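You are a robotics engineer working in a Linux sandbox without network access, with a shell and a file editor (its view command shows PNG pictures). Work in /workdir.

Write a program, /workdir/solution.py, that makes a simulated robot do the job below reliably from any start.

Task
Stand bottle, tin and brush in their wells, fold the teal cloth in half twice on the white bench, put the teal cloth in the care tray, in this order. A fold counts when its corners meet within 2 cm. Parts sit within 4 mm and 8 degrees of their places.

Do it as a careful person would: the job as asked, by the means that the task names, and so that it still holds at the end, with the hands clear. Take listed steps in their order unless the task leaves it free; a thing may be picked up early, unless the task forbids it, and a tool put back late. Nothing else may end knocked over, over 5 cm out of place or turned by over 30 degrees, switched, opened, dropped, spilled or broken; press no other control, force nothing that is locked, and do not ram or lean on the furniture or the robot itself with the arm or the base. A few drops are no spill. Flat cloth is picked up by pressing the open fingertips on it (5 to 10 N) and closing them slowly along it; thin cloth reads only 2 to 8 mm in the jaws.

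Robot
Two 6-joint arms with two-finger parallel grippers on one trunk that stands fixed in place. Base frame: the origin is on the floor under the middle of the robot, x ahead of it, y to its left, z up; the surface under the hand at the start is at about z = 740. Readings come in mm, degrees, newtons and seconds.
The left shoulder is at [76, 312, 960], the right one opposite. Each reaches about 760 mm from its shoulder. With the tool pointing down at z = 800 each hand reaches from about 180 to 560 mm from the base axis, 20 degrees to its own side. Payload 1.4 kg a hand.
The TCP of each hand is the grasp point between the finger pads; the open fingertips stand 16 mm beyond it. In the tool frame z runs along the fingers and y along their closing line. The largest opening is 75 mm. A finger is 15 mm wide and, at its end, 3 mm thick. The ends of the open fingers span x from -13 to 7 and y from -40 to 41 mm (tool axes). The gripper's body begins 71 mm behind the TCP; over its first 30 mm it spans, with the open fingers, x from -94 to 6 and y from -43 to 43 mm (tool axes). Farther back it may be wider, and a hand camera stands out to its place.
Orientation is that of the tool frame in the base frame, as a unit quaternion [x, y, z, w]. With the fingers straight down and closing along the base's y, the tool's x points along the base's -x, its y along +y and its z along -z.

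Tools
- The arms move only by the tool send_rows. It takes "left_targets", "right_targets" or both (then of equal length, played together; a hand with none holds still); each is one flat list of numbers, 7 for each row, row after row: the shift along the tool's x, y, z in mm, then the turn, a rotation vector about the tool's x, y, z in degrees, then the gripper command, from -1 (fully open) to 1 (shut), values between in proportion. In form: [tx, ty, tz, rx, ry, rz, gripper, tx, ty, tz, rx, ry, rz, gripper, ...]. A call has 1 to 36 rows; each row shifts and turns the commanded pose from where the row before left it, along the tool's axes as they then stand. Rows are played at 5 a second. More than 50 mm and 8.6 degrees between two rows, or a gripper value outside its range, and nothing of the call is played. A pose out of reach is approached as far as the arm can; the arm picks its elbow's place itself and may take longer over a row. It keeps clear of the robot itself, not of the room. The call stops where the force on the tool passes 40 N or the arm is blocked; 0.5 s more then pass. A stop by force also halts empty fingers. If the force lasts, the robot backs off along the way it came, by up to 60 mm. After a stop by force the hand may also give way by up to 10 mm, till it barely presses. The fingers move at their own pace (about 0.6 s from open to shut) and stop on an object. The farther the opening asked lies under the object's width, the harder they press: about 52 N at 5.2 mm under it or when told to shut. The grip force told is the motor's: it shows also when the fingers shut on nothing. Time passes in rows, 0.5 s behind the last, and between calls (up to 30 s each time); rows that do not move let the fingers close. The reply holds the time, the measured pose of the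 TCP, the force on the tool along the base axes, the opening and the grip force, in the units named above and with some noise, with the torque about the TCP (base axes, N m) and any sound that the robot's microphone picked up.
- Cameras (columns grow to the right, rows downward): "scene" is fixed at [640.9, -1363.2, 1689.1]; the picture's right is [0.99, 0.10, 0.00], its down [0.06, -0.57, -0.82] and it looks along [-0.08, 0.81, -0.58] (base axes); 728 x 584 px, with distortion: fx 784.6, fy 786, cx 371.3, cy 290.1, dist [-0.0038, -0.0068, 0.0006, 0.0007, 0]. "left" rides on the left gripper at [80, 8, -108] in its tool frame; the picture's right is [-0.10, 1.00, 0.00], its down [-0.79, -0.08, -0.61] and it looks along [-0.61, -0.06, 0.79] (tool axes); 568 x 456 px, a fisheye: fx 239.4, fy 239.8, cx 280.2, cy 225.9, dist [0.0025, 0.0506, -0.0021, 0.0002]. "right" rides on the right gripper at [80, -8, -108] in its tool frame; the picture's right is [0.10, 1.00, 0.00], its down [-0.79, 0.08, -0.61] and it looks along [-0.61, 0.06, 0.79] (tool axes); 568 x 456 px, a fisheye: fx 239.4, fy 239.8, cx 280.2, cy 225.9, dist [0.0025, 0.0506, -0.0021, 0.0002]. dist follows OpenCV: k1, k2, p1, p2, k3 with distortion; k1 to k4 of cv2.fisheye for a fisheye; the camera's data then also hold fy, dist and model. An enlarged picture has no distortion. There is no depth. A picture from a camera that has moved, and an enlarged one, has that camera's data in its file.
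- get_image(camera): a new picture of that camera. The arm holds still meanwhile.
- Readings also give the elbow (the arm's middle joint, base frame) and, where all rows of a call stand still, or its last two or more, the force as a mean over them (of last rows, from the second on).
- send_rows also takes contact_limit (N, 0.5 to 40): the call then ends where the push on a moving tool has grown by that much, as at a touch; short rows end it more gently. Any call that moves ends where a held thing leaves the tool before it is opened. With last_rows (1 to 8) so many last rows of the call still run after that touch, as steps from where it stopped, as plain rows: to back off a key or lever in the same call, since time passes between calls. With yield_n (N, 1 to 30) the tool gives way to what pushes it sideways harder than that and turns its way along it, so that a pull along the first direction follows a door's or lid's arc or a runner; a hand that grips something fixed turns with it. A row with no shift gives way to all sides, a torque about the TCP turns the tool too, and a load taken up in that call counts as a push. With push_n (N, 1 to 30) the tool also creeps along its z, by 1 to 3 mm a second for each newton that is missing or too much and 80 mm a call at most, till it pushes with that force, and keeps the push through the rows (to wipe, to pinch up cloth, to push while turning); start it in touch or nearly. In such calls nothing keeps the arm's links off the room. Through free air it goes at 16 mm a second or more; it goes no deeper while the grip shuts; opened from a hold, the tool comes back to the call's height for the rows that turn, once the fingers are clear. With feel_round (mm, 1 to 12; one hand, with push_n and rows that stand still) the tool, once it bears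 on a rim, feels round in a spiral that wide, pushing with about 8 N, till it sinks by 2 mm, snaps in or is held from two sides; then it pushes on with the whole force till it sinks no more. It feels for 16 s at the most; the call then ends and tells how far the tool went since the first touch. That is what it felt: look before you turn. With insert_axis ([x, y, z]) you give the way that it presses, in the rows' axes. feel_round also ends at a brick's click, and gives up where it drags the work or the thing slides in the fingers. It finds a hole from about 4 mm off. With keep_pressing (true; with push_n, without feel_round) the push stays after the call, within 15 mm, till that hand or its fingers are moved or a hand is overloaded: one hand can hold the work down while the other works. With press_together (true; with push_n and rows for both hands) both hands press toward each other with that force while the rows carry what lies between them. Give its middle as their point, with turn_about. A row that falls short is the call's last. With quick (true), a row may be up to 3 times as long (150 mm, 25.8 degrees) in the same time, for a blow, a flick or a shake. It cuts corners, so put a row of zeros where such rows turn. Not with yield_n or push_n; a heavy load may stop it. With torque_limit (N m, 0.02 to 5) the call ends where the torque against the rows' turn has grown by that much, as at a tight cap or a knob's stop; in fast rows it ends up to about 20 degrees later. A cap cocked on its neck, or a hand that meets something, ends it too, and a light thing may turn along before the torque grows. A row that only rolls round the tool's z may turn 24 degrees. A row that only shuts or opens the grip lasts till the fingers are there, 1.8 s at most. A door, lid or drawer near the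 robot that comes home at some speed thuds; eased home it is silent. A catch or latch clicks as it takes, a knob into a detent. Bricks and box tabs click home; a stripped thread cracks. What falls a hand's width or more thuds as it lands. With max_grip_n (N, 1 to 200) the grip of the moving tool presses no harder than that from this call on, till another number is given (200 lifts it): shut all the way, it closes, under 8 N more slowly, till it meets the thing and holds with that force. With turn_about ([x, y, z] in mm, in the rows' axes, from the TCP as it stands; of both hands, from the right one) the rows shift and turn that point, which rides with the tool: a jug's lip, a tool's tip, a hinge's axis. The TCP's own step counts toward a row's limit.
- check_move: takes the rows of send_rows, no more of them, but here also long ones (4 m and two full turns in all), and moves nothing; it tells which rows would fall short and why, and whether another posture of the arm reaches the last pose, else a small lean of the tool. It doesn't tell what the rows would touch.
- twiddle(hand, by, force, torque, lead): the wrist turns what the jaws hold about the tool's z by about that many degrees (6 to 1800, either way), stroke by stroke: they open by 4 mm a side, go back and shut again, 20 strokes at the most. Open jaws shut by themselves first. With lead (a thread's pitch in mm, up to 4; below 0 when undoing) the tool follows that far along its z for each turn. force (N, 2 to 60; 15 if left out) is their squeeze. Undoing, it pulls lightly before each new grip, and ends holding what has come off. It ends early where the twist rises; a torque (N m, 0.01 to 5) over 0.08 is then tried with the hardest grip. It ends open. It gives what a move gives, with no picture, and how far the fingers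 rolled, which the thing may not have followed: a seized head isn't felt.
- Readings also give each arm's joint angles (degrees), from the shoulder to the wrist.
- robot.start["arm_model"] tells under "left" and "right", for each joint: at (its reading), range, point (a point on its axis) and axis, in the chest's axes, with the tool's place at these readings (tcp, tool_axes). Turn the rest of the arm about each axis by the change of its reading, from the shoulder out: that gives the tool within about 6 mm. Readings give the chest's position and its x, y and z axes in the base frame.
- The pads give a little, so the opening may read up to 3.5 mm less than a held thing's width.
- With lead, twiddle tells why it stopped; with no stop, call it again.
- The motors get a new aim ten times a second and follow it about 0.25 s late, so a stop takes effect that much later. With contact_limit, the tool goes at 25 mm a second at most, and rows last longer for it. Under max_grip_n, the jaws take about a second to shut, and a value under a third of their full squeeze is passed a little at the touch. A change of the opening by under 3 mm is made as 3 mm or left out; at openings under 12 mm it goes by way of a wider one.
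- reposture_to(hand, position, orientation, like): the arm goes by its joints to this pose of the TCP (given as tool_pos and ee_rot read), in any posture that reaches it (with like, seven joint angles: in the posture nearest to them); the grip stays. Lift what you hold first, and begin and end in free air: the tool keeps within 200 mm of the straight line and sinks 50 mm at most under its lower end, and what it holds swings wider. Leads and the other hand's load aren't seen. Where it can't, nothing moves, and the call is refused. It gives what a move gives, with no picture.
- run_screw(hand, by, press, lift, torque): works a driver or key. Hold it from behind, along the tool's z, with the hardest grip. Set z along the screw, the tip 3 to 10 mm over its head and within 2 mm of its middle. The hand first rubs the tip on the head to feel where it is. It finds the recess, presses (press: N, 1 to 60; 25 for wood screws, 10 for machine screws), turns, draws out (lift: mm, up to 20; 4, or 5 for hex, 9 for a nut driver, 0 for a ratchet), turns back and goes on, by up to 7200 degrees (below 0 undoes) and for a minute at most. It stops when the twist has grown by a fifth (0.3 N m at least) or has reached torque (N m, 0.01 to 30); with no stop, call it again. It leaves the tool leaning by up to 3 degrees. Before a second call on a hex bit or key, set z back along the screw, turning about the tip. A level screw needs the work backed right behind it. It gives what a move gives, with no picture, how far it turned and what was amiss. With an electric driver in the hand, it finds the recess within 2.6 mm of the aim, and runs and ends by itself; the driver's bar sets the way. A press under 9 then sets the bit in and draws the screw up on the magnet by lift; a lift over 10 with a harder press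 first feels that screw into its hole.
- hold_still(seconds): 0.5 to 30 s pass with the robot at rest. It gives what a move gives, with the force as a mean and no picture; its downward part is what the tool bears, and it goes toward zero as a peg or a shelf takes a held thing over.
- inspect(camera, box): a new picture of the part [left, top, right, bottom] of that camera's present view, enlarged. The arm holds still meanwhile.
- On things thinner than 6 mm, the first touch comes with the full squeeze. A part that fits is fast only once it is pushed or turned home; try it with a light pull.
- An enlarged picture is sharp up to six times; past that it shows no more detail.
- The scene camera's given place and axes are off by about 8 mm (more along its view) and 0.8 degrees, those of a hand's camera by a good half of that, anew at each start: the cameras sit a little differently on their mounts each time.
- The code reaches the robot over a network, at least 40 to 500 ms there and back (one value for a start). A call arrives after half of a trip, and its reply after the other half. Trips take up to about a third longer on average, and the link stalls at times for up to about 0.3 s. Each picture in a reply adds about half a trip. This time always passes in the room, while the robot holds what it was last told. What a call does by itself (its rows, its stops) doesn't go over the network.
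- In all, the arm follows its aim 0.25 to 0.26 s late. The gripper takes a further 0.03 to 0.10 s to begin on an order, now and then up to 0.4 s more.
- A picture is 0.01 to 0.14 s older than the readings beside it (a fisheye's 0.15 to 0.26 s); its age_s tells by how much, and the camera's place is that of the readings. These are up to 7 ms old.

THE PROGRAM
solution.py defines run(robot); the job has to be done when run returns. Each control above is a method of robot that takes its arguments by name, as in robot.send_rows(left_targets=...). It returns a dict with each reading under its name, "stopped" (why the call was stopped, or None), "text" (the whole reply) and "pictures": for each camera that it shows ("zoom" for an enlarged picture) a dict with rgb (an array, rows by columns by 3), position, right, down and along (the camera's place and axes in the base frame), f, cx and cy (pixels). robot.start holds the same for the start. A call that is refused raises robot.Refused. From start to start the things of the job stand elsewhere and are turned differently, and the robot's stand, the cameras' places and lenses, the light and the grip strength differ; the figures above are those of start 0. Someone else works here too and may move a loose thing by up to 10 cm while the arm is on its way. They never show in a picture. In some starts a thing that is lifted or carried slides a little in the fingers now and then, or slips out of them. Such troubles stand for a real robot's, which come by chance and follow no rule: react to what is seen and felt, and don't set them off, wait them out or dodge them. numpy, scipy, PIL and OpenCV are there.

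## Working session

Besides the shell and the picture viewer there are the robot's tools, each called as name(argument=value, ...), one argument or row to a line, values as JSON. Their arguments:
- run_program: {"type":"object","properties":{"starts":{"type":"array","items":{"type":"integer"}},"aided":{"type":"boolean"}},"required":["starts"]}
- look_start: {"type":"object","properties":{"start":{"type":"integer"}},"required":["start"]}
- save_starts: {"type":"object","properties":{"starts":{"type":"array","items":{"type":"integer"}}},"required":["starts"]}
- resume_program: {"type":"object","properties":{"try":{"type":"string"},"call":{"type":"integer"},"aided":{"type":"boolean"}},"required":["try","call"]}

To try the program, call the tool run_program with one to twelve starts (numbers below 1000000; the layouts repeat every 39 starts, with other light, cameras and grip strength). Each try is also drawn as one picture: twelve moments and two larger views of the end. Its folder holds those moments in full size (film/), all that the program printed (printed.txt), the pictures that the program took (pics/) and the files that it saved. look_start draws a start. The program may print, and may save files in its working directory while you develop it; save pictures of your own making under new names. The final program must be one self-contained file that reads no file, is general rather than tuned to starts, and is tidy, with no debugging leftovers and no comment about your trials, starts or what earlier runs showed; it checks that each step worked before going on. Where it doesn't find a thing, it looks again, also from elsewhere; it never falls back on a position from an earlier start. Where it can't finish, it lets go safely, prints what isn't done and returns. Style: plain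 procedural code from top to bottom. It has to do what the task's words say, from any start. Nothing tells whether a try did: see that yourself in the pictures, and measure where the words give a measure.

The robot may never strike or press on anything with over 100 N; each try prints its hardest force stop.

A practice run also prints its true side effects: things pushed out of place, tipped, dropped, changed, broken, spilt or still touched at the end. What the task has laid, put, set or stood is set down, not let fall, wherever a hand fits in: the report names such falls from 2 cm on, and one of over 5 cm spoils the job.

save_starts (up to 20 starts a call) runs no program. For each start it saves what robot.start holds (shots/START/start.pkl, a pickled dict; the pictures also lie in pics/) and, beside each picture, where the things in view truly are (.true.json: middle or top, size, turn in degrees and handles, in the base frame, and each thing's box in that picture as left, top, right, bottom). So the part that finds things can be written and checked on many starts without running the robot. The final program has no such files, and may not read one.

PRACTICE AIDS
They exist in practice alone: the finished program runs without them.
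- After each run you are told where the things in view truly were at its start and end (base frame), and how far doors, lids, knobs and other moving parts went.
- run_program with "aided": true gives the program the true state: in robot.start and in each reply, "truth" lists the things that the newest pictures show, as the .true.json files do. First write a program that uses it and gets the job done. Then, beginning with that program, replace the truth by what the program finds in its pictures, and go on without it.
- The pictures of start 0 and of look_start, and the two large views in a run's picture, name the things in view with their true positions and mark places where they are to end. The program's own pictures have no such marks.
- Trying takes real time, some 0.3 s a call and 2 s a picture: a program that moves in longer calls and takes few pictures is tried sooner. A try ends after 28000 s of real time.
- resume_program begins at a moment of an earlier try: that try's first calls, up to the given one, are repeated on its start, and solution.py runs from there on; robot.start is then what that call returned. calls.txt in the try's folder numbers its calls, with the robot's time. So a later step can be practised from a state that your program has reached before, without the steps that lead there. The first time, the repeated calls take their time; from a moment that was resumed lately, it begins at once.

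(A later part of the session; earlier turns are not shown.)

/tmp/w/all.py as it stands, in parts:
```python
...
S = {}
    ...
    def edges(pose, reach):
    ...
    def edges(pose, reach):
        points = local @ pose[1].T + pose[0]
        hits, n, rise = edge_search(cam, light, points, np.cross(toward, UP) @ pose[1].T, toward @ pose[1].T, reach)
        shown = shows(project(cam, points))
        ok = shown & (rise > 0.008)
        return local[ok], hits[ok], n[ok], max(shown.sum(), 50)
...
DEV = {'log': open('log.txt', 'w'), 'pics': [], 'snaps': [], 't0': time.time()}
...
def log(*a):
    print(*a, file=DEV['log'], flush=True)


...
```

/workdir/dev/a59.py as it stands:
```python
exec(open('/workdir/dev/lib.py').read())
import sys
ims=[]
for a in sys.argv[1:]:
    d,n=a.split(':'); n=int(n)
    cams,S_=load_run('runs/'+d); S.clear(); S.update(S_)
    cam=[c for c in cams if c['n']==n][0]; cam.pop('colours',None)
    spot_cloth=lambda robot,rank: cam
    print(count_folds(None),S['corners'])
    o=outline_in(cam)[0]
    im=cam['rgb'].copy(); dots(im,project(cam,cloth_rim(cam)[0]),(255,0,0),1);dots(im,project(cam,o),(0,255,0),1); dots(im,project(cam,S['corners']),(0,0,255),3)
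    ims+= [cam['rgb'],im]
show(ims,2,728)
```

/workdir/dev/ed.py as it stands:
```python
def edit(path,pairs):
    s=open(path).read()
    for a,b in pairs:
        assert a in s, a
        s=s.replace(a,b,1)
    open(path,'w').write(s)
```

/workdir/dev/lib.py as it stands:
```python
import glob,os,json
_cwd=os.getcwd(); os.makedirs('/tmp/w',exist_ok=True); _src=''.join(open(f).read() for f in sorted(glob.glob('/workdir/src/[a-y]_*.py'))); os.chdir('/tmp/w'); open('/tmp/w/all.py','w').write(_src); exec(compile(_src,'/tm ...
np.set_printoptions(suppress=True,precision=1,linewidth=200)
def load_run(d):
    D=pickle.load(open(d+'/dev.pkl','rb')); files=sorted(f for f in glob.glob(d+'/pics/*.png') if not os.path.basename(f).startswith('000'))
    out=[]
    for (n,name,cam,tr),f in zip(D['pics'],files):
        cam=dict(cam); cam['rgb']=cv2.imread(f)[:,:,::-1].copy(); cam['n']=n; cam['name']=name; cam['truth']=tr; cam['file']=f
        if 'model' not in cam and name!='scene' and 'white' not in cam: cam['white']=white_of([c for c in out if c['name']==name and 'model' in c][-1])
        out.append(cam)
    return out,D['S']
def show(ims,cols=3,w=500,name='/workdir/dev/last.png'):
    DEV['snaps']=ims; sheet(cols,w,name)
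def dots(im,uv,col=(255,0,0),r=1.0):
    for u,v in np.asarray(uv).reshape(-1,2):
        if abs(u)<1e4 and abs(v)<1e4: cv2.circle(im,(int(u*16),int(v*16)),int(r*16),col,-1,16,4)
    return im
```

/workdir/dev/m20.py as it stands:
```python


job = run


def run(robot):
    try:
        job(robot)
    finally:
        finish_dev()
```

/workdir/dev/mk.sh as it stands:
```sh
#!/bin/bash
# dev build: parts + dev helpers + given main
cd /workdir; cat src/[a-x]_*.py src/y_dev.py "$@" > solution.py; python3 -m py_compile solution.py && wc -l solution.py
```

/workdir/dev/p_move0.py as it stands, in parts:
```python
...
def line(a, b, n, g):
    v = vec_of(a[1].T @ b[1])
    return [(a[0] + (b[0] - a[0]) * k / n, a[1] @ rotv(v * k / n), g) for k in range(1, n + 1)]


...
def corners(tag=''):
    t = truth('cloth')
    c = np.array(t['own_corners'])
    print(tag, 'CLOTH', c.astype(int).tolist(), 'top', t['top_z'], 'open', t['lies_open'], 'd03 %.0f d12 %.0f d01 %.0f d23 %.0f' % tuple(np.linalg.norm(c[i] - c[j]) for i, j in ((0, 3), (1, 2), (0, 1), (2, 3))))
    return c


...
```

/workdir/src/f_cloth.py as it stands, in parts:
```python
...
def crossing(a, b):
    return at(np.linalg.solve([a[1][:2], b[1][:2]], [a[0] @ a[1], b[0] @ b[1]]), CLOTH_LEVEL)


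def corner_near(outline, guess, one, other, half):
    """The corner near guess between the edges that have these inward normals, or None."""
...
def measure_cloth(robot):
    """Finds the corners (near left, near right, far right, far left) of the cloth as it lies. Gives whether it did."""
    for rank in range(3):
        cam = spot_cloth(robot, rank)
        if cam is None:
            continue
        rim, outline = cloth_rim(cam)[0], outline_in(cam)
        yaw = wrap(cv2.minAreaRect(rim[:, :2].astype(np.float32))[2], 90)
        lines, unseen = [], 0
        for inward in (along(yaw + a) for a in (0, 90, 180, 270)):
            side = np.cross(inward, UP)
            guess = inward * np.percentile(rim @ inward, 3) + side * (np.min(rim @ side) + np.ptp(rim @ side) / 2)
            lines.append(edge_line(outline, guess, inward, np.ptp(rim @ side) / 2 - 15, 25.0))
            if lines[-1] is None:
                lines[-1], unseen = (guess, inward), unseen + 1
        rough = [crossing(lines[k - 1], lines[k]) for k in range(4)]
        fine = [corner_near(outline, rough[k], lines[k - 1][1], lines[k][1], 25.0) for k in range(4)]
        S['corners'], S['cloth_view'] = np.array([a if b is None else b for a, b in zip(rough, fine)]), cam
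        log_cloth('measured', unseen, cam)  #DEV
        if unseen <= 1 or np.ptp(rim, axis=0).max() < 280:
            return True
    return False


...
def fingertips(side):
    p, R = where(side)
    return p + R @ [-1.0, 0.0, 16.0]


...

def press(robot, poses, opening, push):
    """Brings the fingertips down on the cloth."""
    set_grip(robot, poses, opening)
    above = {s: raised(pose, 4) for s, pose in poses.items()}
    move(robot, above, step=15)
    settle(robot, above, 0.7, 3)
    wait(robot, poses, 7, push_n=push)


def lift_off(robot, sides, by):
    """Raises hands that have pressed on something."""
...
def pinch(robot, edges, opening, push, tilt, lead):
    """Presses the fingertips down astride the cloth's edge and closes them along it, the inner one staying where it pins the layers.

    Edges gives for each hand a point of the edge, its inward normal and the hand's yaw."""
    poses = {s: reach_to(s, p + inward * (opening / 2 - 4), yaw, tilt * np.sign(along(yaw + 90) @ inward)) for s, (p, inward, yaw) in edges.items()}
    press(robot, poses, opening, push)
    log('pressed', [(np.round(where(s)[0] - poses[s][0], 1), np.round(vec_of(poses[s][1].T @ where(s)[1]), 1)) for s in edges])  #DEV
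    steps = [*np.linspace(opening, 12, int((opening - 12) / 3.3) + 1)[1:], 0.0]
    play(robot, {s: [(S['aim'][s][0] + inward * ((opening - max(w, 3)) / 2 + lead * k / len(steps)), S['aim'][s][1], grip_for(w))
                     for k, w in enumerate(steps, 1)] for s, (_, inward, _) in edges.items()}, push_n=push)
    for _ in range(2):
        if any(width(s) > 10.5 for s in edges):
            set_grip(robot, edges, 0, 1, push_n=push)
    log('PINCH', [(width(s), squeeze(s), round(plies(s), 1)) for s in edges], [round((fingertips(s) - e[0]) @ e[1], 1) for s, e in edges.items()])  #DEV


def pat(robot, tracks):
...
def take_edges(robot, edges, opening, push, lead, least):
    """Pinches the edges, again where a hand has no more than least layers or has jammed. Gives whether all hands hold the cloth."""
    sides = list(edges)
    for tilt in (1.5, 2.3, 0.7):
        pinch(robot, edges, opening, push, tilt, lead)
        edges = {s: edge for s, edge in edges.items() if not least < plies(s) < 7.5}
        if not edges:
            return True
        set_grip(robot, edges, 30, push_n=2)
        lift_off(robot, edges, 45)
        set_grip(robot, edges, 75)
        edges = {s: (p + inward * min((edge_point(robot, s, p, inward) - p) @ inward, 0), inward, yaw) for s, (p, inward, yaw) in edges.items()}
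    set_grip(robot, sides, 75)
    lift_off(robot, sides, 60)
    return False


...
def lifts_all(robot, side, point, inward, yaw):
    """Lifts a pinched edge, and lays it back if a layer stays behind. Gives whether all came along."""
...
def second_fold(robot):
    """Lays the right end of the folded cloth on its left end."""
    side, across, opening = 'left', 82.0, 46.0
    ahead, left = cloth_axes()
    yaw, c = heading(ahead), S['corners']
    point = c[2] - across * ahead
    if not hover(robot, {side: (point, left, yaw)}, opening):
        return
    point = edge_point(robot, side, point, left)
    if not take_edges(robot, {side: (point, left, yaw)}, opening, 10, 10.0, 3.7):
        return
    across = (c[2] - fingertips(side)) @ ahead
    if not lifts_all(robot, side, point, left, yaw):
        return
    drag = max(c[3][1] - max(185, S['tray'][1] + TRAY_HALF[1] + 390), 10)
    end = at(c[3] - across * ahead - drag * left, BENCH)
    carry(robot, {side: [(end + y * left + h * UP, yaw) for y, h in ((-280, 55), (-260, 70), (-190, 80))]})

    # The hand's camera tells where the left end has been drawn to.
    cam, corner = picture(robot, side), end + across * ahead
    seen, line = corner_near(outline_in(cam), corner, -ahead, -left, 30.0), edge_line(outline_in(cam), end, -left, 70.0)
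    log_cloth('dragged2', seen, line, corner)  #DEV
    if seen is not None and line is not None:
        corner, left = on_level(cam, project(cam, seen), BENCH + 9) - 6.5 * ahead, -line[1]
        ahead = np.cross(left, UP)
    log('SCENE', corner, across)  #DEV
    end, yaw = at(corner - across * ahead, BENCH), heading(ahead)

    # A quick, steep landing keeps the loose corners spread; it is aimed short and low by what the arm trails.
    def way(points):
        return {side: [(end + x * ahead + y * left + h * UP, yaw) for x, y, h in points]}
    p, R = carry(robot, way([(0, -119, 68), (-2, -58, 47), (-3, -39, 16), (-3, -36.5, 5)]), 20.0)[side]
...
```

```bash
cd /workdir && python3 - <<'E'
import sys; sys.path.insert(0,'dev')
from ed import edit
edit('src/f_cloth.py',[
("""        rough = [crossing(lines[k - 1], lines[k]) for k in range(4)]
        fine = [corner_near(outline, rough[k], lines[k - 1][1], lines[k][1], 25.0) for k in range(4)]
        S['corners'], S['cloth_view'] = np.array([a if b is None else b for a, b in zip(rough, fine)]), cam
""","""        corners = []
        for a, b in zip(lines[-1:] + lines, lines):
            fine = (corner_near(outline, crossing(a, b), a[1], b[1], half) for half in (25.0, 55.0))
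            corners.append(next((corner for corner in fine if corner is not None), crossing(a, b)))
        S['corners'], S['cloth_view'] = np.array(corners), cam
"""),
("""    Edges gives for each hand a point of the edge, its inward normal and the hand's yaw.\"\"\"
""","""    Edges gives for each hand a point of the edge, its inward normal and the hand's yaw. Gives where the fingertips came down.\"\"\"
"""),
("""    press(robot, poses, opening, push)
    log('pressed'""","""    press(robot, poses, opening, push)
    spots = {s: fingertips(s) for s in edges}
    log('pressed'"""),
("""for s, e in edges.items()])  #DEV
""","""for s, e in edges.items()])  #DEV
    return spots
"""),
("""has jammed. Gives whether all hands hold the cloth.\"\"\"
    sides = list(edges)
    for tilt in (1.5, 2.3, 0.7):
        pinch(robot, edges, opening, push, tilt, lead)
""","""has jammed. Gives where each took hold, or None.\"\"\"
    sides, spots = list(edges), {}
    for tilt in (1.5, 2.3, 0.7):
        spots.update(pinch(robot, edges, opening, push, tilt, lead))
"""),
("""        if not edges:
            return True
""","""        if not edges:
            return spots
"""),
("""    lift_off(robot, sides, 60)
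    return False
""","""    lift_off(robot, sides, 60)
    return None
"""),
("""    if not take_edges(robot, {side: (point, left, yaw)}, opening, 10, 10.0, 3.7):
        return
    across = (c[2] - fingertips(side)) @ ahead
    if not lifts_all(robot, side, point, left, yaw):
        return
""","""    spots = take_edges(robot, {side: (point, left, yaw)}, opening, 10, 10.0, 3.7)
    if not spots or not lifts_all(robot, side, point, left, yaw):
        return
    across = (c[2] - spots[side]) @ ahead
"""),
("- 6.5 * ahead, -line[1]","- 3.5 * ahead, -line[1]"),
])
E
python3 dev/a59.py 062_start4:291 && dev/mk.sh dev/m20.py
```

```text
1 [[296.6 305.4 741.5]
 [315.4 -61.2 741.5]
 [483.9 -48.7 741.5]
 [460.7 296.8 741.5]]
2399 solution.py
```

run_program(
  starts=[12,13,17,20,21,23,24,28,32,36,38,43],
  aided=true,
)

```text
start 12: the program ran to its end; ended at 487 s after 406 calls; force stops 0; side effects: none; picture: runs/063_start12/film.png
truly, at the start (base frame, mm): polish bottle middle [594.0, 247.0, 797.0], turned 59.0 degrees; wax tin middle [290.0, 280.0, 756.0], turned -3.0 degrees; upholstery brush middle [503.0, 270.0, 758.0], turned -4.0 degrees; teal cloth middle [472.0, -47.0, 741.0], its own corners [[282.0, 116.0, 741.0], [311.0, -226.0, 741.0], [652.0, -204.0, 741.0], [623.0, 138.0, 741.0]], 100% lying open; white bench top [545.0, -65.0, 740.0], turned -90.0 degrees; care tray top [361.0, -375.0, 744.0], turned -90.0 degrees; care tray middle [395.0, -375.0, 752.0], turned -90.0 degrees
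truly, at the end (base frame, mm): polish bottle middle [504.0, -294.0, 801.0], turned -12.0 degrees; wax tin middle [504.0, -353.0, 760.0], turned -6.0 degrees; upholstery brush middle [504.0, -435.0, 762.0], turned -90.0 degrees; teal cloth middle [352.0, -387.0, 750.0], its own corners [[433.0, -305.0, 746.0], [433.0, -301.0, 747.0], [434.0, -310.0, 755.0], [424.0, -303.0, 745.0]], 26% lying open; white bench top [545.0, -65.0, 740.0], turned -90.0 degrees; care tray top [361.0, -375.0, 744.0], turned -90.0 degrees; care tray middle [395.0, -375.0, 752.0], turned -90.0 degrees
The job is done.

start 13: the program ran to its end; ended at 475 s after 400 calls; force stops 0; side effects: none; picture: runs/063_start13/film.png
truly, at the start (base frame, mm): polish bottle middle [408.0, 389.0, 797.0], turned 58.0 degrees; wax tin middle [569.0, 365.0, 756.0], turned 34.0 degrees; upholstery brush middle [701.0, 131.0, 758.0], turned 0.0 degrees; teal cloth middle [433.0, -13.0, 741.0], its own corners [[236.0, 141.0, 741.0], [281.0, -200.0, 741.0], [621.0, -161.0, 741.0], [575.0, 180.0, 741.0]], 100% lying open; white bench top [545.0, -15.0, 740.0], turned -90.0 degrees; care tray top [361.0, -325.0, 744.0], turned -90.0 degrees; care tray middle [395.0, -325.0, 752.0], turned -90.0 degrees
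truly, at the end (base frame, mm): polish bottle middle [504.0, -243.0, 801.0], turned -34.0 degrees; wax tin middle [505.0, -301.0, 760.0], turned 15.0 degrees; upholstery brush middle [504.0, -383.0, 762.0], turned -90.0 degrees; teal cloth middle [348.0, -329.0, 750.0], its own corners [[432.0, -251.0, 746.0], [427.0, -244.0, 746.0], [430.0, -251.0, 752.0], [424.0, -249.0, 745.0]], 27% lying open; white bench top [545.0, -15.0, 740.0], turned -90.0 degrees; care tray top [361.0, -325.0, 744.0], turned -90.0 degrees; care tray middle [395.0, -325.0, 752.0], turned -90.0 degrees
The job is done.

start 17: the program ran to its end; ended at 457 s after 371 calls; force stops 0; side effects: none; picture: runs/063_start17/film.png
truly, at the start (base frame, mm): polish bottle middle [397.0, 492.0, 797.0], turned 105.0 degrees; wax tin middle [593.0, 334.0, 756.0], turned -3.0 degrees; upholstery brush middle [284.0, 359.0, 758.0], turned -53.0 degrees; teal cloth middle [443.0, 112.0, 741.0], its own corners [[262.0, 285.0, 741.0], [274.0, -59.0, 741.0], [615.0, -54.0, 741.0], [604.0, 290.0, 741.0]], 100% lying open; white bench top [545.0, 85.0, 740.0], turned -90.0 degrees; care tray top [361.0, -225.0, 744.0], turned -90.0 degrees; care tray middle [395.0, -225.0, 752.0], turned -90.0 degrees
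truly, at the end (base frame, mm): polish bottle middle [505.0, -144.0, 801.0], turned 4.0 degrees; wax tin middle [506.0, -203.0, 760.0], turned -13.0 degrees; upholstery brush middle [507.0, -283.0, 762.0], turned 90.0 degrees; teal cloth middle [355.0, -236.0, 750.0], its own corners [[438.0, -154.0, 746.0], [432.0, -151.0, 747.0], [433.0, -157.0, 754.0], [431.0, -153.0, 745.0]], 26% lying open; white bench top [545.0, 85.0, 740.0], turned -90.0 degrees; care tray top [361.0, -225.0, 744.0], turned -90.0 degrees; care tray middle [395.0, -225.0, 752.0], turned -90.0 degrees
The job is done.

start 20: the program ran to its end; ended at 458 s after 401 calls; force stops 0; side effects: none; picture: runs/063_start20/film.png
truly, at the start (base frame, mm): polish bottle middle [772.0, 242.0, 797.0], turned 103.0 degrees; wax tin middle [569.0, 413.0, 756.0], turned 44.0 degrees; upholstery brush middle [495.0, 292.0, 758.0], turned 69.0 degrees; teal cloth middle [529.0, 42.0, 741.0], its own corners [[342.0, 208.0, 741.0], [366.0, -135.0, 741.0], [707.0, -117.0, 741.0], [683.0, 225.0, 741.0]], 100% lying open; white bench top [645.0, 35.0, 740.0], turned -90.0 degrees; care tray top [461.0, -275.0, 744.0], turned -90.0 degrees; care tray middle [495.0, -275.0, 752.0], turned -90.0 degrees
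truly, at the end (base frame, mm): polish bottle middle [604.0, -194.0, 801.0], turned 40.0 degrees; wax tin middle [606.0, -252.0, 760.0], turned 22.0 degrees; upholstery brush middle [606.0, -336.0, 762.0], turned 89.0 degrees; teal cloth middle [447.0, -286.0, 750.0], its own corners [[533.0, -207.0, 746.0], [521.0, -201.0, 748.0], [526.0, -209.0, 754.0], [528.0, -205.0, 745.0]], 26% lying open; white bench top [645.0, 35.0, 740.0], turned -90.0 degrees; care tray top [460.0, -275.0, 744.0], turned -90.0 degrees; care tray middle [494.0, -275.0, 752.0], turned -90.0 degrees
The job is done.

start 21: the program ran to its end; ended at 468 s after 424 calls; force stops 0; side effects: none; picture: runs/063_start21/film.png
truly, at the start (base frame, mm): polish bottle middle [577.0, 257.0, 797.0], turned 112.0 degrees; wax tin middle [477.0, 225.0, 756.0], turned 60.0 degrees; upholstery brush middle [390.0, 304.0, 758.0], turned 172.0 degrees; teal cloth middle [516.0, -1.0, 741.0], its own corners [[321.0, 155.0, 741.0], [362.0, -186.0, 741.0], [702.0, -151.0, 741.0], [661.0, 190.0, 741.0]], 100% lying open; white bench top [645.0, -15.0, 740.0], turned -90.0 degrees; care tray top [461.0, -325.0, 744.0], turned -90.0 degrees; care tray middle [495.0, -325.0, 752.0], turned -90.0 degrees
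truly, at the end (base frame, mm): polish bottle middle [606.0, -244.0, 801.0], turned 37.0 degrees; wax tin middle [604.0, -301.0, 760.0], turned 51.0 degrees; upholstery brush middle [605.0, -384.0, 762.0], turned -90.0 degrees; teal cloth middle [447.0, -328.0, 750.0], its own corners [[534.0, -250.0, 746.0], [523.0, -243.0, 748.0], [527.0, -250.0, 754.0], [526.0, -247.0, 745.0]], 26% lying open; white bench top [645.0, -15.0, 740.0], turned -90.0 degrees; care tray top [461.0, -325.0, 744.0], turned -90.0 degrees; care tray middle [495.0, -325.0, 752.0], turned -90.0 degrees
The job is done.

start 23: the program ran to its end; ended at 625 s after 422 calls; force stops 0; side effects: none; picture: runs/063_start23/film.png
truly, at the start (base frame, mm): polish bottle middle [605.0, 286.0, 797.0], turned -81.0 degrees; wax tin middle [478.0, 248.0, 756.0], turned 78.0 degrees; upholstery brush middle [364.0, 285.0, 758.0], turned -42.0 degrees; teal cloth middle [464.0, -17.0, 741.0], its own corners [[286.0, 159.0, 741.0], [291.0, -184.0, 741.0], [633.0, -186.0, 741.0], [628.0, 157.0, 741.0]], 100% lying open; white bench top [545.0, -15.0, 740.0], turned -90.0 degrees; care tray top [361.0, -325.0, 744.0], turned -90.0 degrees; care tray middle [395.0, -325.0, 752.0], turned -90.0 degrees
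truly, at the end (base frame, mm): polish bottle middle [505.0, -242.0, 801.0], turned -146.0 degrees; wax tin middle [506.0, -303.0, 760.0], turned 68.0 degrees; upholstery brush middle [505.0, -384.0, 762.0], turned -90.0 degrees; teal cloth middle [355.0, -322.0, 749.0], its own corners [[445.0, -247.0, 746.0], [440.0, -245.0, 747.0], [442.0, -254.0, 753.0], [436.0, -245.0, 745.0]], 27% lying open; white bench top [545.0, -15.0, 740.0], turned -90.0 degrees; care tray top [361.0, -325.0, 744.0], turned -90.0 degrees; care tray middle [395.0, -325.0, 752.0], turned -90.0 degrees
The job is done.

start 24: the program ran to its end; ended at 571 s after 381 calls; force stops 0; side effects: none; picture: runs/063_start24/film.png
truly, at the start (base frame, mm): polish bottle middle [373.0, 366.0, 797.0], turned 113.0 degrees; wax tin middle [374.0, 463.0, 756.0], turned 133.0 degrees; upholstery brush middle [501.0, 413.0, 758.0], turned -51.0 degrees; teal cloth middle [525.0, 142.0, 741.0], its own corners [[353.0, 324.0, 741.0], [347.0, -20.0, 741.0], [688.0, -32.0, 741.0], [695.0, 311.0, 741.0]], 100% lying open; white bench top [645.0, 135.0, 740.0], turned -90.0 degrees; care tray top [461.0, -175.0, 744.0], turned -90.0 degrees; care tray middle [495.0, -175.0, 752.0], turned -90.0 degrees
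truly, at the end (base frame, mm): polish bottle middle [603.0, -95.0, 801.0], turned 47.0 degrees; wax tin middle [604.0, -152.0, 760.0], turned 87.0 degrees; upholstery brush middle [605.0, -234.0, 762.0], turned -92.0 degrees; teal cloth middle [450.0, -178.0, 750.0], its own corners [[532.0, -98.0, 746.0], [526.0, -93.0, 746.0], [529.0, -98.0, 750.0], [524.0, -95.0, 745.0]], 27% lying open; white bench top [645.0, 135.0, 740.0], turned -90.0 degrees; care tray top [460.0, -176.0, 744.0], turned -90.0 degrees; care tray middle [494.0, -176.0, 752.0], turned -90.0 degrees
The job is done.

start 28: the program ran to its end; ended at 370 s after 282 calls; force stops 0; side effects: none; picture: runs/063_start28/film.png
truly, at the start (base frame, mm): polish bottle middle [346.0, 192.0, 797.0], turned 123.0 degrees; wax tin middle [283.0, 331.0, 756.0], turned 102.0 degrees; upholstery brush middle [698.0, 212.0, 758.0], turned -43.0 degrees; teal cloth middle [493.0, -50.0, 741.0], its own corners [[306.0, 116.0, 741.0], [330.0, -227.0, 741.0], [671.0, -210.0, 741.0], [647.0, 133.0, 741.0]], 100% lying open; white bench top [595.0, -65.0, 740.0], turned -90.0 degrees; care tray top [411.0, -375.0, 744.0], turned -90.0 degrees; care tray middle [445.0, -375.0, 752.0], turned -90.0 degrees
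truly, at the end (base frame, mm): polish bottle middle [556.0, -294.0, 801.0], turned 58.0 degrees; wax tin middle [556.0, -352.0, 760.0], turned 81.0 degrees; upholstery brush middle [554.0, -436.0, 762.0], turned 90.0 degrees; teal cloth middle [497.0, 127.0, 741.0], its own corners [[307.0, 288.0, 741.0], [339.0, -54.0, 741.0], [678.0, -29.0, 741.0], [646.0, 313.0, 741.0]], 100% lying open; white bench top [595.0, -65.0, 740.0], turned -90.0 degrees; care tray top [411.0, -375.0, 744.0], turned -90.0 degrees
Not done: fold the cloth in half; fold it in half again; put it in the tray

start 32: the program ran to its end; ended at 439 s after 389 calls; force stops 0; side effects: none; picture: runs/063_start32/film.png
truly, at the start (base frame, mm): polish bottle middle [495.0, 374.0, 797.0], turned 24.0 degrees; wax tin middle [687.0, 378.0, 756.0], turned -178.0 degrees; upholstery brush middle [445.0, 485.0, 758.0], turned -170.0 degrees; teal cloth middle [541.0, 135.0, 741.0], its own corners [[365.0, 313.0, 741.0], [367.0, -31.0, 741.0], [708.0, -36.0, 741.0], [707.0, 308.0, 741.0]], 100% lying open; white bench top [645.0, 135.0, 740.0], turned -90.0 degrees; care tray top [461.0, -175.0, 744.0], turned -90.0 degrees; care tray middle [495.0, -175.0, 752.0], turned -90.0 degrees
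truly, at the end (base frame, mm): polish bottle middle [605.0, -94.0, 801.0], turned -46.0 degrees; wax tin middle [605.0, -152.0, 760.0], turned 159.0 degrees; upholstery brush middle [607.0, -234.0, 762.0], turned 89.0 degrees; teal cloth middle [454.0, -179.0, 750.0], its own corners [[536.0, -97.0, 746.0], [531.0, -94.0, 747.0], [531.0, -99.0, 749.0], [530.0, -96.0, 745.0]], 26% lying open; white bench top [645.0, 135.0, 740.0], turned -90.0 degrees; care tray top [461.0, -175.0, 744.0], turned -90.0 degrees; care tray middle [495.0, -175.0, 752.0], turned -90.0 degrees
The job is done.

start 36: the program ran to its end; ended at 624 s after 396 calls; force stops 0; side effects: none; picture: runs/063_start36/film.png
truly, at the start (base frame, mm): polish bottle middle [754.0, 149.0, 797.0], turned 147.0 degrees; wax tin middle [447.0, 194.0, 756.0], turned 158.0 degrees; upholstery brush middle [353.0, 233.0, 758.0], turned -112.0 degrees; teal cloth middle [533.0, -60.0, 741.0], its own corners [[360.0, 121.0, 741.0], [355.0, -222.0, 741.0], [697.0, -234.0, 741.0], [702.0, 109.0, 741.0]], 100% lying open; white bench top [645.0, -65.0, 740.0], turned -90.0 degrees; care tray top [461.0, -375.0, 744.0], turned -90.0 degrees; care tray middle [495.0, -375.0, 752.0], turned -90.0 degrees
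truly, at the end (base frame, mm): polish bottle middle [605.0, -294.0, 801.0], turned 79.0 degrees; wax tin middle [606.0, -352.0, 760.0], turned 149.0 degrees; upholstery brush middle [603.0, -435.0, 762.0], turned -91.0 degrees; teal cloth middle [448.0, -374.0, 750.0], its own corners [[534.0, -294.0, 746.0], [528.0, -291.0, 747.0], [530.0, -298.0, 755.0], [525.0, -292.0, 745.0]], 26% lying open; white bench top [645.0, -65.0, 740.0], turned -90.0 degrees; care tray top [461.0, -375.0, 744.0], turned -90.0 degrees; care tray middle [495.0, -375.0, 752.0], turned -90.0 degrees
The job is done.

start 38: the program ran to its end; ended at 515 s after 407 calls; force stops 0; side effects: none; picture: runs/063_start38/film.png
truly, at the start (base frame, mm): polish bottle middle [377.0, 232.0, 797.0], turned -61.0 degrees; wax tin middle [712.0, 150.0, 756.0], turned 19.0 degrees; upholstery brush middle [538.0, 304.0, 758.0], turned -164.0 degrees; teal cloth middle [458.0, 11.0, 741.0], its own corners [[269.0, 175.0, 741.0], [297.0, -167.0, 741.0], [637.0, -147.0, 741.0], [610.0, 195.0, 741.0]], 100% lying open; white bench top [595.0, -15.0, 740.0], turned -90.0 degrees; care tray top [411.0, -325.0, 744.0], turned -90.0 degrees; care tray middle [445.0, -325.0, 752.0], turned -90.0 degrees
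truly, at the end (base frame, mm): polish bottle middle [555.0, -244.0, 801.0], turned -130.0 degrees; wax tin middle [557.0, -303.0, 760.0], turned 21.0 degrees; upholstery brush middle [555.0, -384.0, 762.0], turned -90.0 degrees; teal cloth middle [401.0, -328.0, 750.0], its own corners [[487.0, -254.0, 747.0], [473.0, -245.0, 753.0], [485.0, -253.0, 752.0], [481.0, -245.0, 745.0]], 26% lying open; white bench top [595.0, -15.0, 740.0], turned -90.0 degrees; care tray top [411.0, -325.0, 744.0], turned -90.0 degrees; care tray middle [445.0, -325.0, 752.0], turned -90.0 degrees
The job is done.

start 43: the program ran to its end; ended at 493 s after 442 calls; force stops 0; side effects: none; picture: runs/063_start43/film.png
truly, at the start (base frame, mm): polish bottle middle [372.0, 377.0, 797.0], turned 145.0 degrees; wax tin middle [294.0, 387.0, 756.0], turned 37.0 degrees; upholstery brush middle [508.0, 349.0, 758.0], turned 19.0 degrees; teal cloth middle [425.0, 114.0, 741.0], its own corners [[239.0, 281.0, 741.0], [261.0, -62.0, 741.0], [602.0, -47.0, 741.0], [580.0, 296.0, 741.0]], 100% lying open; white bench top [545.0, 85.0, 740.0], turned -90.0 degrees; care tray top [361.0, -225.0, 744.0], turned -90.0 degrees; care tray middle [395.0, -225.0, 752.0], turned -90.0 degrees
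truly, at the end (base frame, mm): polish bottle middle [505.0, -144.0, 801.0], turned 64.0 degrees; wax tin middle [506.0, -202.0, 760.0], turned 9.0 degrees; upholstery brush middle [505.0, -282.0, 762.0], turned 90.0 degrees; teal cloth middle [353.0, -229.0, 750.0], its own corners [[434.0, -149.0, 747.0], [428.0, -149.0, 752.0], [432.0, -151.0, 752.0], [431.0, -145.0, 745.0]], 27% lying open; white bench top [545.0, 85.0, 740.0], turned -90.0 degrees; care tray top [361.0, -225.0, 744.0], turned -90.0 degrees; care tray middle [395.0, -225.0, 752.0], turned -90.0 degrees
The job is done.
```

```bash
cd /workdir; python3 dev/a23.py 063 | tr -d '\n' | sed 's/start/\nstart/g' | cut -c1-330; echo; sed -n '/^surveyed/,$p' runs/063_start28/log.txt | cut -c1-200 | tail -42
```

```text
start43 ! in row 6 (left hand): the held thing left the tool; the com S587/0/0 P(2.1,49.8,2.0),(2.8,15.8,2.1) T34/29 F1 c0-c3[1,-5,9] c1-c2[-11,6,2] S375/0/0 P(8.0,37.7,6.9) L99/6.9 F2 [[4,-4],[-3,-2],[1,-6]] max 9 R1653 F2 [[4,-4],[-2,-2],[2,-5]] max 8 R364 p 0 0 S153/0/0 P(4.2,43.2,3.8) END [[3,-4],[-3,-4],[1,-6]] max 9 INTRAY
start12 S547/0/0 P(3.1,7.0,2.2),(2.7,8.0,1.9) T31/27 F1 c0-c3[7,-5,10] c1-c2[-5,2,12] S308/0/0 P(6.2,20.2,4.7) L99/4.8 F2 [[11,-3],[11,7],[12,-3]] max 16 R0 p 5 - S40/0/0 P(3.9,17.6,2.9) END [[9,-2],[9,2],[10,-7]] max 16 INTRAY [-98.  -99.1] [78.2 75.5] -1
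start13 S482/0/0 P(3.0,13.9,2.2),(2.6,8.5,1.8) T34/29 F1 c0-c3[5,-5,11] c1-c2[-7,1,11] S303/0/0 P(4.4,53.1,4.3) L91/4.0 F2 [[9,-3],[0,11],[4,3]] max 17 R0 p 0 0 S121/0/0 P(3.3,52.5,3.2) END [[8,-2],[3,5],[6,-2]] max 10 INTRAY [-99.3 -92.3] [73.7 95.2] -5
start17 S539/0/0 P(3.1,9.8,2.2),(3.1,10.7,2.2) T34/29 F1 c0-c3[6,-5,8] c1-c2[-4,4,11] S284/0/0 P(6.1,25.3,4.8) L90/4.8 F2 [[7,-3],[0,4],[2,-3]] max 11 R77 p 0 0 S212/0/0 P(3.6,51.9,3.5) END [[7,-1],[1,2],[2,-4]] max 10 INTRAY [ -94.5 -101.6] [82.3 87. ] -5
start20 S531/0/0 P(2.7,12.5,1.9),(2.7,13.4,2.0) T34/29 F1 c0-c3[2,-5,9] c1-c2[-8,3,12] S201/0/0 P(6.1,22.8,4.7) L91/4.1 F2 [[6,-3],[-14,2],[0,-7]] max 22 R917 F2 [[6,-3],[-14,2],[1,-7]] max 24 R0 p 0 0 S161/0/0 P(3.7,43.0,3.3) END [[5,-2],[-7,4],[-2,-4]] max 14 INTRAY [ -98.8 -101.7] [74.  85.5] -4
start21 ! in row 5 (right hand): the held thing left the tool; the co S584/0/0 P(3.7,10.2,2.6),(2.8,8.1,2.0) T34/29 F1 c0-c3[6,-5,10] c1-c2[-6,2,12] S284/0/0 P(4.7,54.7,4.7) L93/4.3 F2 [[9,-4],[-2,7],[2,-2]] max 16 R1196 F2 [[10,-4],[-1,7],[2,-1]] max 16 R2 p 10  S188/0/0 P(3.7,55.0,3.7) END [[8,-3],[-3,4],[1,-3]] max 13 INTRAY 
start23 S471/0/0 P(3.1,8.6,2.2),(2.9,8.9,2.0) T34/29 F1 c0-c3[6,-6,10] c1-c2[-7,1,11] S331/0/0 P(4.3,56.8,4.3) L65/4.4 F2 [[9,-4],[2,7],[5,-1]] max 13 R2 p 0 0 S191/0/0 P(3.3,56.7,3.3) END [[9,-2],[4,0],[6,-9]] max 13 INTRAY [-93.4 -92.3] [83.3 90.3] -4
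start24 S579/0/0 P(2.8,10.6,2.0),(2.9,7.1,2.0) T34/29 F1 c0-c3[7,-4,8] c1-c2[-6,4,11] S397/0/0 P(4.8,50.2,4.6) L98/4.4 F2 [[9,-3],[0,10],[4,3]] max 16 R0 p 0 0 S134/0/0 P(3.6,50.1,3.4) END [[8,-3],[2,2],[5,-3]] max 9 INTRAY [-99.4 -93.4] [ 77.8 108.2] -5
start28
start32 S585/0/0 P(2.5,13.9,1.8),(2.5,13.9,1.8) T34/29 F1 c0-c3[2,-3,11] c1-c2[-3,5,11] S404/0/0 P(4.6,53.8,4.5) L94/4.5 F2 [[6,-2],[1,5],[1,-1]] max 9 R0 p 0 0 S151/0/0 P(4.4,40.0,3.9) END [[6,-1],[1,2],[1,-3]] max 6 INTRAY [-96.9 -93.2] [81.9 93.6] -4
start36 S616/0/0 P(3.0,11.0,2.1),(3.2,9.8,2.3) T34/26 F1 c0-c3[6,-6,11] c1-c2[-5,3,12] S388/0/0 P(4.5,55.1,4.5) L98/4.5 F2 [[10,-4],[4,9],[5,0]] max 14 R0 p 20  S165/0/0 P(4.5,18.5,3.4) END [[9,-2],[3,1],[5,-6]] max 13 INTRAY [-100.1  -90.1] [73.7 93.2] -4
start38 S568/0/0 P(3.0,11.5,2.1),(2.7,9.4,1.9) T34/29 F1 c0-c3[5,-11,8] c1-c2[-18,2,10] S268/0/0 P(4.6,55.2,4.6) L94/4.6 F2 [[7,-12],[-7,0],[5,-8]] max 19 R35 p 5 - S192/0/0 P(4.4,18.1,3.3) END [[6,-9],[-8,0],[4,-8]] max 18 INTRAY [-98.7 -88.3] [79.1 97. ] -2

surveyed
   TRUE [[331, 121, 741], [351, -223, 741], [692, -210, 741], [673, 133, 741]] top 742.0 open 1.0 d03 341 d12 341 d01 344 d23 344 d02 489 d13 480
  #257 t336.6 r n15 p[ 320.  -300.9  998.1] d[-0.1 -0.9 -1.9] dR[-0.3  0.3 -0.1] F[ 3.9 -0.6  2.9] w45.2 g0.0  
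  #258 picture scene 
  #259 picture scene zoom
measured 0 [[331, 120], [350, -222], [692, -210], [673, 133]] [343.7 342.6 344.1 342.8]
   TRUE [[331, 121, 741], [351, -223, 741], [692, -210, 741], [673, 133, 741]] top 742.0 open 1.0 d03 341 d12 341 d01 344 d23 344 d02 489 d13 480
work 263.10356200320507 [470. 130. 740.] shift [  0.  174.8   0. ]
  #260 t341.3 l n15 p[514.2  80.  804.8] d[ 0.  -0.3  2.1] dR[-0.3  0.2 -0.2] F[ 3.  -0.6  1.3] w44.9 g0.0  
  #261 t342.4 l n1 p[514.2  80.6 803.1] d[ 0.   0.4 -0.2] dR[-0.2  0.1 -0.1] F[ 2.6 -0.2 -0.2] w50.2 g0.2  
  #262 t343.8 l n3 p[509.3  81.6 762.5] d[-1.5  1.3  0.9] dR[ 0.5 -0.1 -0.1] F[-10.7   5.8   1.4] w50.2 g0.1  
  #263 t344.8 l n1 p[511.3  78.6 760.8] d[-0.7 -0.6  0.1] dR[ 0.1 -0.2 -0.2] F[10.4 -5.  -1.8] w50.2 g0.1  
  #264 t345.8 l n1 p[508.6  80.8 758.3] d[-3.   0.2 -3.1] dR[ 0.   0.2 -0.2] F[-7.8  4.1  1.7] w50.2 g0.1  
  #265 t346.8 l n1 p[513.4  78.8 765.1] d[ 0.  -1.3  1.1] dR[-0.  -0.3 -0.3] F[ 6.6 -2.6 -0.7] w50.2 g0.1  
  #266 t348.9 l n7 p[512.5  80.5 757. ] d[-0.9  0.4 -7.1] dR[-0.1  0.  -0.2] F[-3.2  1.5  3.9] w50.2 g0.1 {'push_n': 5} 
  #267 t352.7 l n15 p[522.  238.1 756.3] d[ 10.  -16.1  -0.8] dR[-2.3 -1.8  0.1] F[ 2.6 -3.3  9.9] w49.8 g0.0 {'push_n': 5} 
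  #268 t353.8 l n2 p[517.1 258.7 756.4] d[4.6 0.9 0.2] dR[ 0.2 -1.  -0.1] F[ 4.  -4.3  9.8] w49.8 g0.1 {'push_n': 5} 
  #269 t355.2 l n3 p[508.4 265.8 758.6] d[ -8.9   7.1 -22.3] dR[0.8 2.  0.2] F[-4.7 -0.5  1.7] w50.2 g0.0  
  #270 t356.3 l n2 p[501.2 266.5 762.7] d[-16.3   7.8 -30.6] dR[1.1 3.7 0.2] F[ 1.4 -0.1 -2.1] w50.2 g0.1  
  #271 t357.4 l n2 p[501.7 267.3 775.1] d[0.5 0.8 0.5] dR[ 0.  -0.2  0. ] F[ 3.3 -1.4 -2.1] w50.2 g0.1  
  #272 t358.8 l n3 p[501.8 268.9 816.5] d[0.5 1.6 0.5] dR[ 0.7 -0.1  0. ] F[ 3.4  0.2 -1.5] w50.2 g0.0  
  #273 t361.5 l n10 p[ 319.6  298.1 1003. ] d[-0.2 -2.1  3. ] dR[ 0.5 -0.   0. ] F[ 3.9 -1.4  2.8] w50.2 g0.0  
  #274 picture scene 
  #275 picture scene zoom
measured 2 [[378, 295], [386, -48], [701, -30], [678, 302]] [344.8 315.6 333.8 300. ]
   TRUE [[335, 293, 741], [362, -50, 741], [702, -29, 741], [674, 313, 741]] top 742.0 open 1.0 d03 340 d12 340 d01 343 d23 343 d02 488 d13 478
  #276 t363.8 l n4 p[ 251.3  299.9 1000.6] d[ 1.5 -0.3  0.7] dR[ 0.6 -0.4 -0.2] F[ 0.1  0.1 -0.2] w50.2 g0.1  
  #276 t363.8 r n4 p[ 295.8 -189.8  997.7] d[ 0.1  0.3 -2.3] dR[0.1 0.2 0.2] F[2.5 0.7 1.1] w45.2 g0.0  
  #277 picture scene 
  #278 picture scene zoom
measured 0 [[352, 259], [361, -51], [701, -30], [674, 313]] [310.8 340.6 344.8 326.6]
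   TRUE [[335, 293, 741], [362, -50, 741], [702, -29, 741], [674, 313, 741]] top 742.0 open 1.0 d03 340 d12 340 d01 343 d23 343 d02 488 d13 478
  #279 t365.7 l n2 p[ 318.2  298.6 1001.6] d[-1.6 -1.6  1.6] dR[ 0.6 -0.5 -0.1] F[-4.7 -1.  -3.8] w50.2 g0.1  
  #280 picture scene 
  #281 picture scene zoom
measured 0 [[352, 259], [361, -51], [701, -30], [674, 313]] [310.9 340.6 344.8 326.6]
   TRUE [[335, 293, 741], [362, -50, 741], [702, -29, 741], [674, 313, 741]] top 742.0 open 1.0 d03 340 d12 340 d01 343 d23 343 d02 488 d13 478
  #282 t369.7 r n13 p[ 107.  -485.3 1000. ] d[-2.1 -1.8 -0. ] dR[-0.1  0.5 -0.4] F[ 1.3 -1.  -1.5] w45.2 g0.0  
real time 570.3273465633392
```

```bash
cd /workdir && python3 dev/a59.py 063_start28:275 063_start28:278 && python3 - <<'E'
import cv2,glob,numpy as np
a=cv2.imread('/workdir/dev/last.png'); f=[x for x in sorted(glob.glob('/workdir/runs/063_start28/pics/*scene.png'))][-3:-1]
b=np.hstack([cv2.imread(x) for x in f]); cv2.imwrite('/workdir/dev/last.png',cv2.resize(np.vstack([a,b]),None,fx=.8,fy=.8,interpolation=cv2.INTER_AREA))
E
```

```text
None [[378.6 295.8 741.5]
 [386.6 -48.9 741.5]
 [701.7 -30.2 741.5]
 [678.5 302.8 741.5]]
None [[352.3 259.2 741.5]
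 [361.8 -51.5 741.5]
 [701.7 -30.2 741.5]
 [674.3 313.6 741.5]]
```

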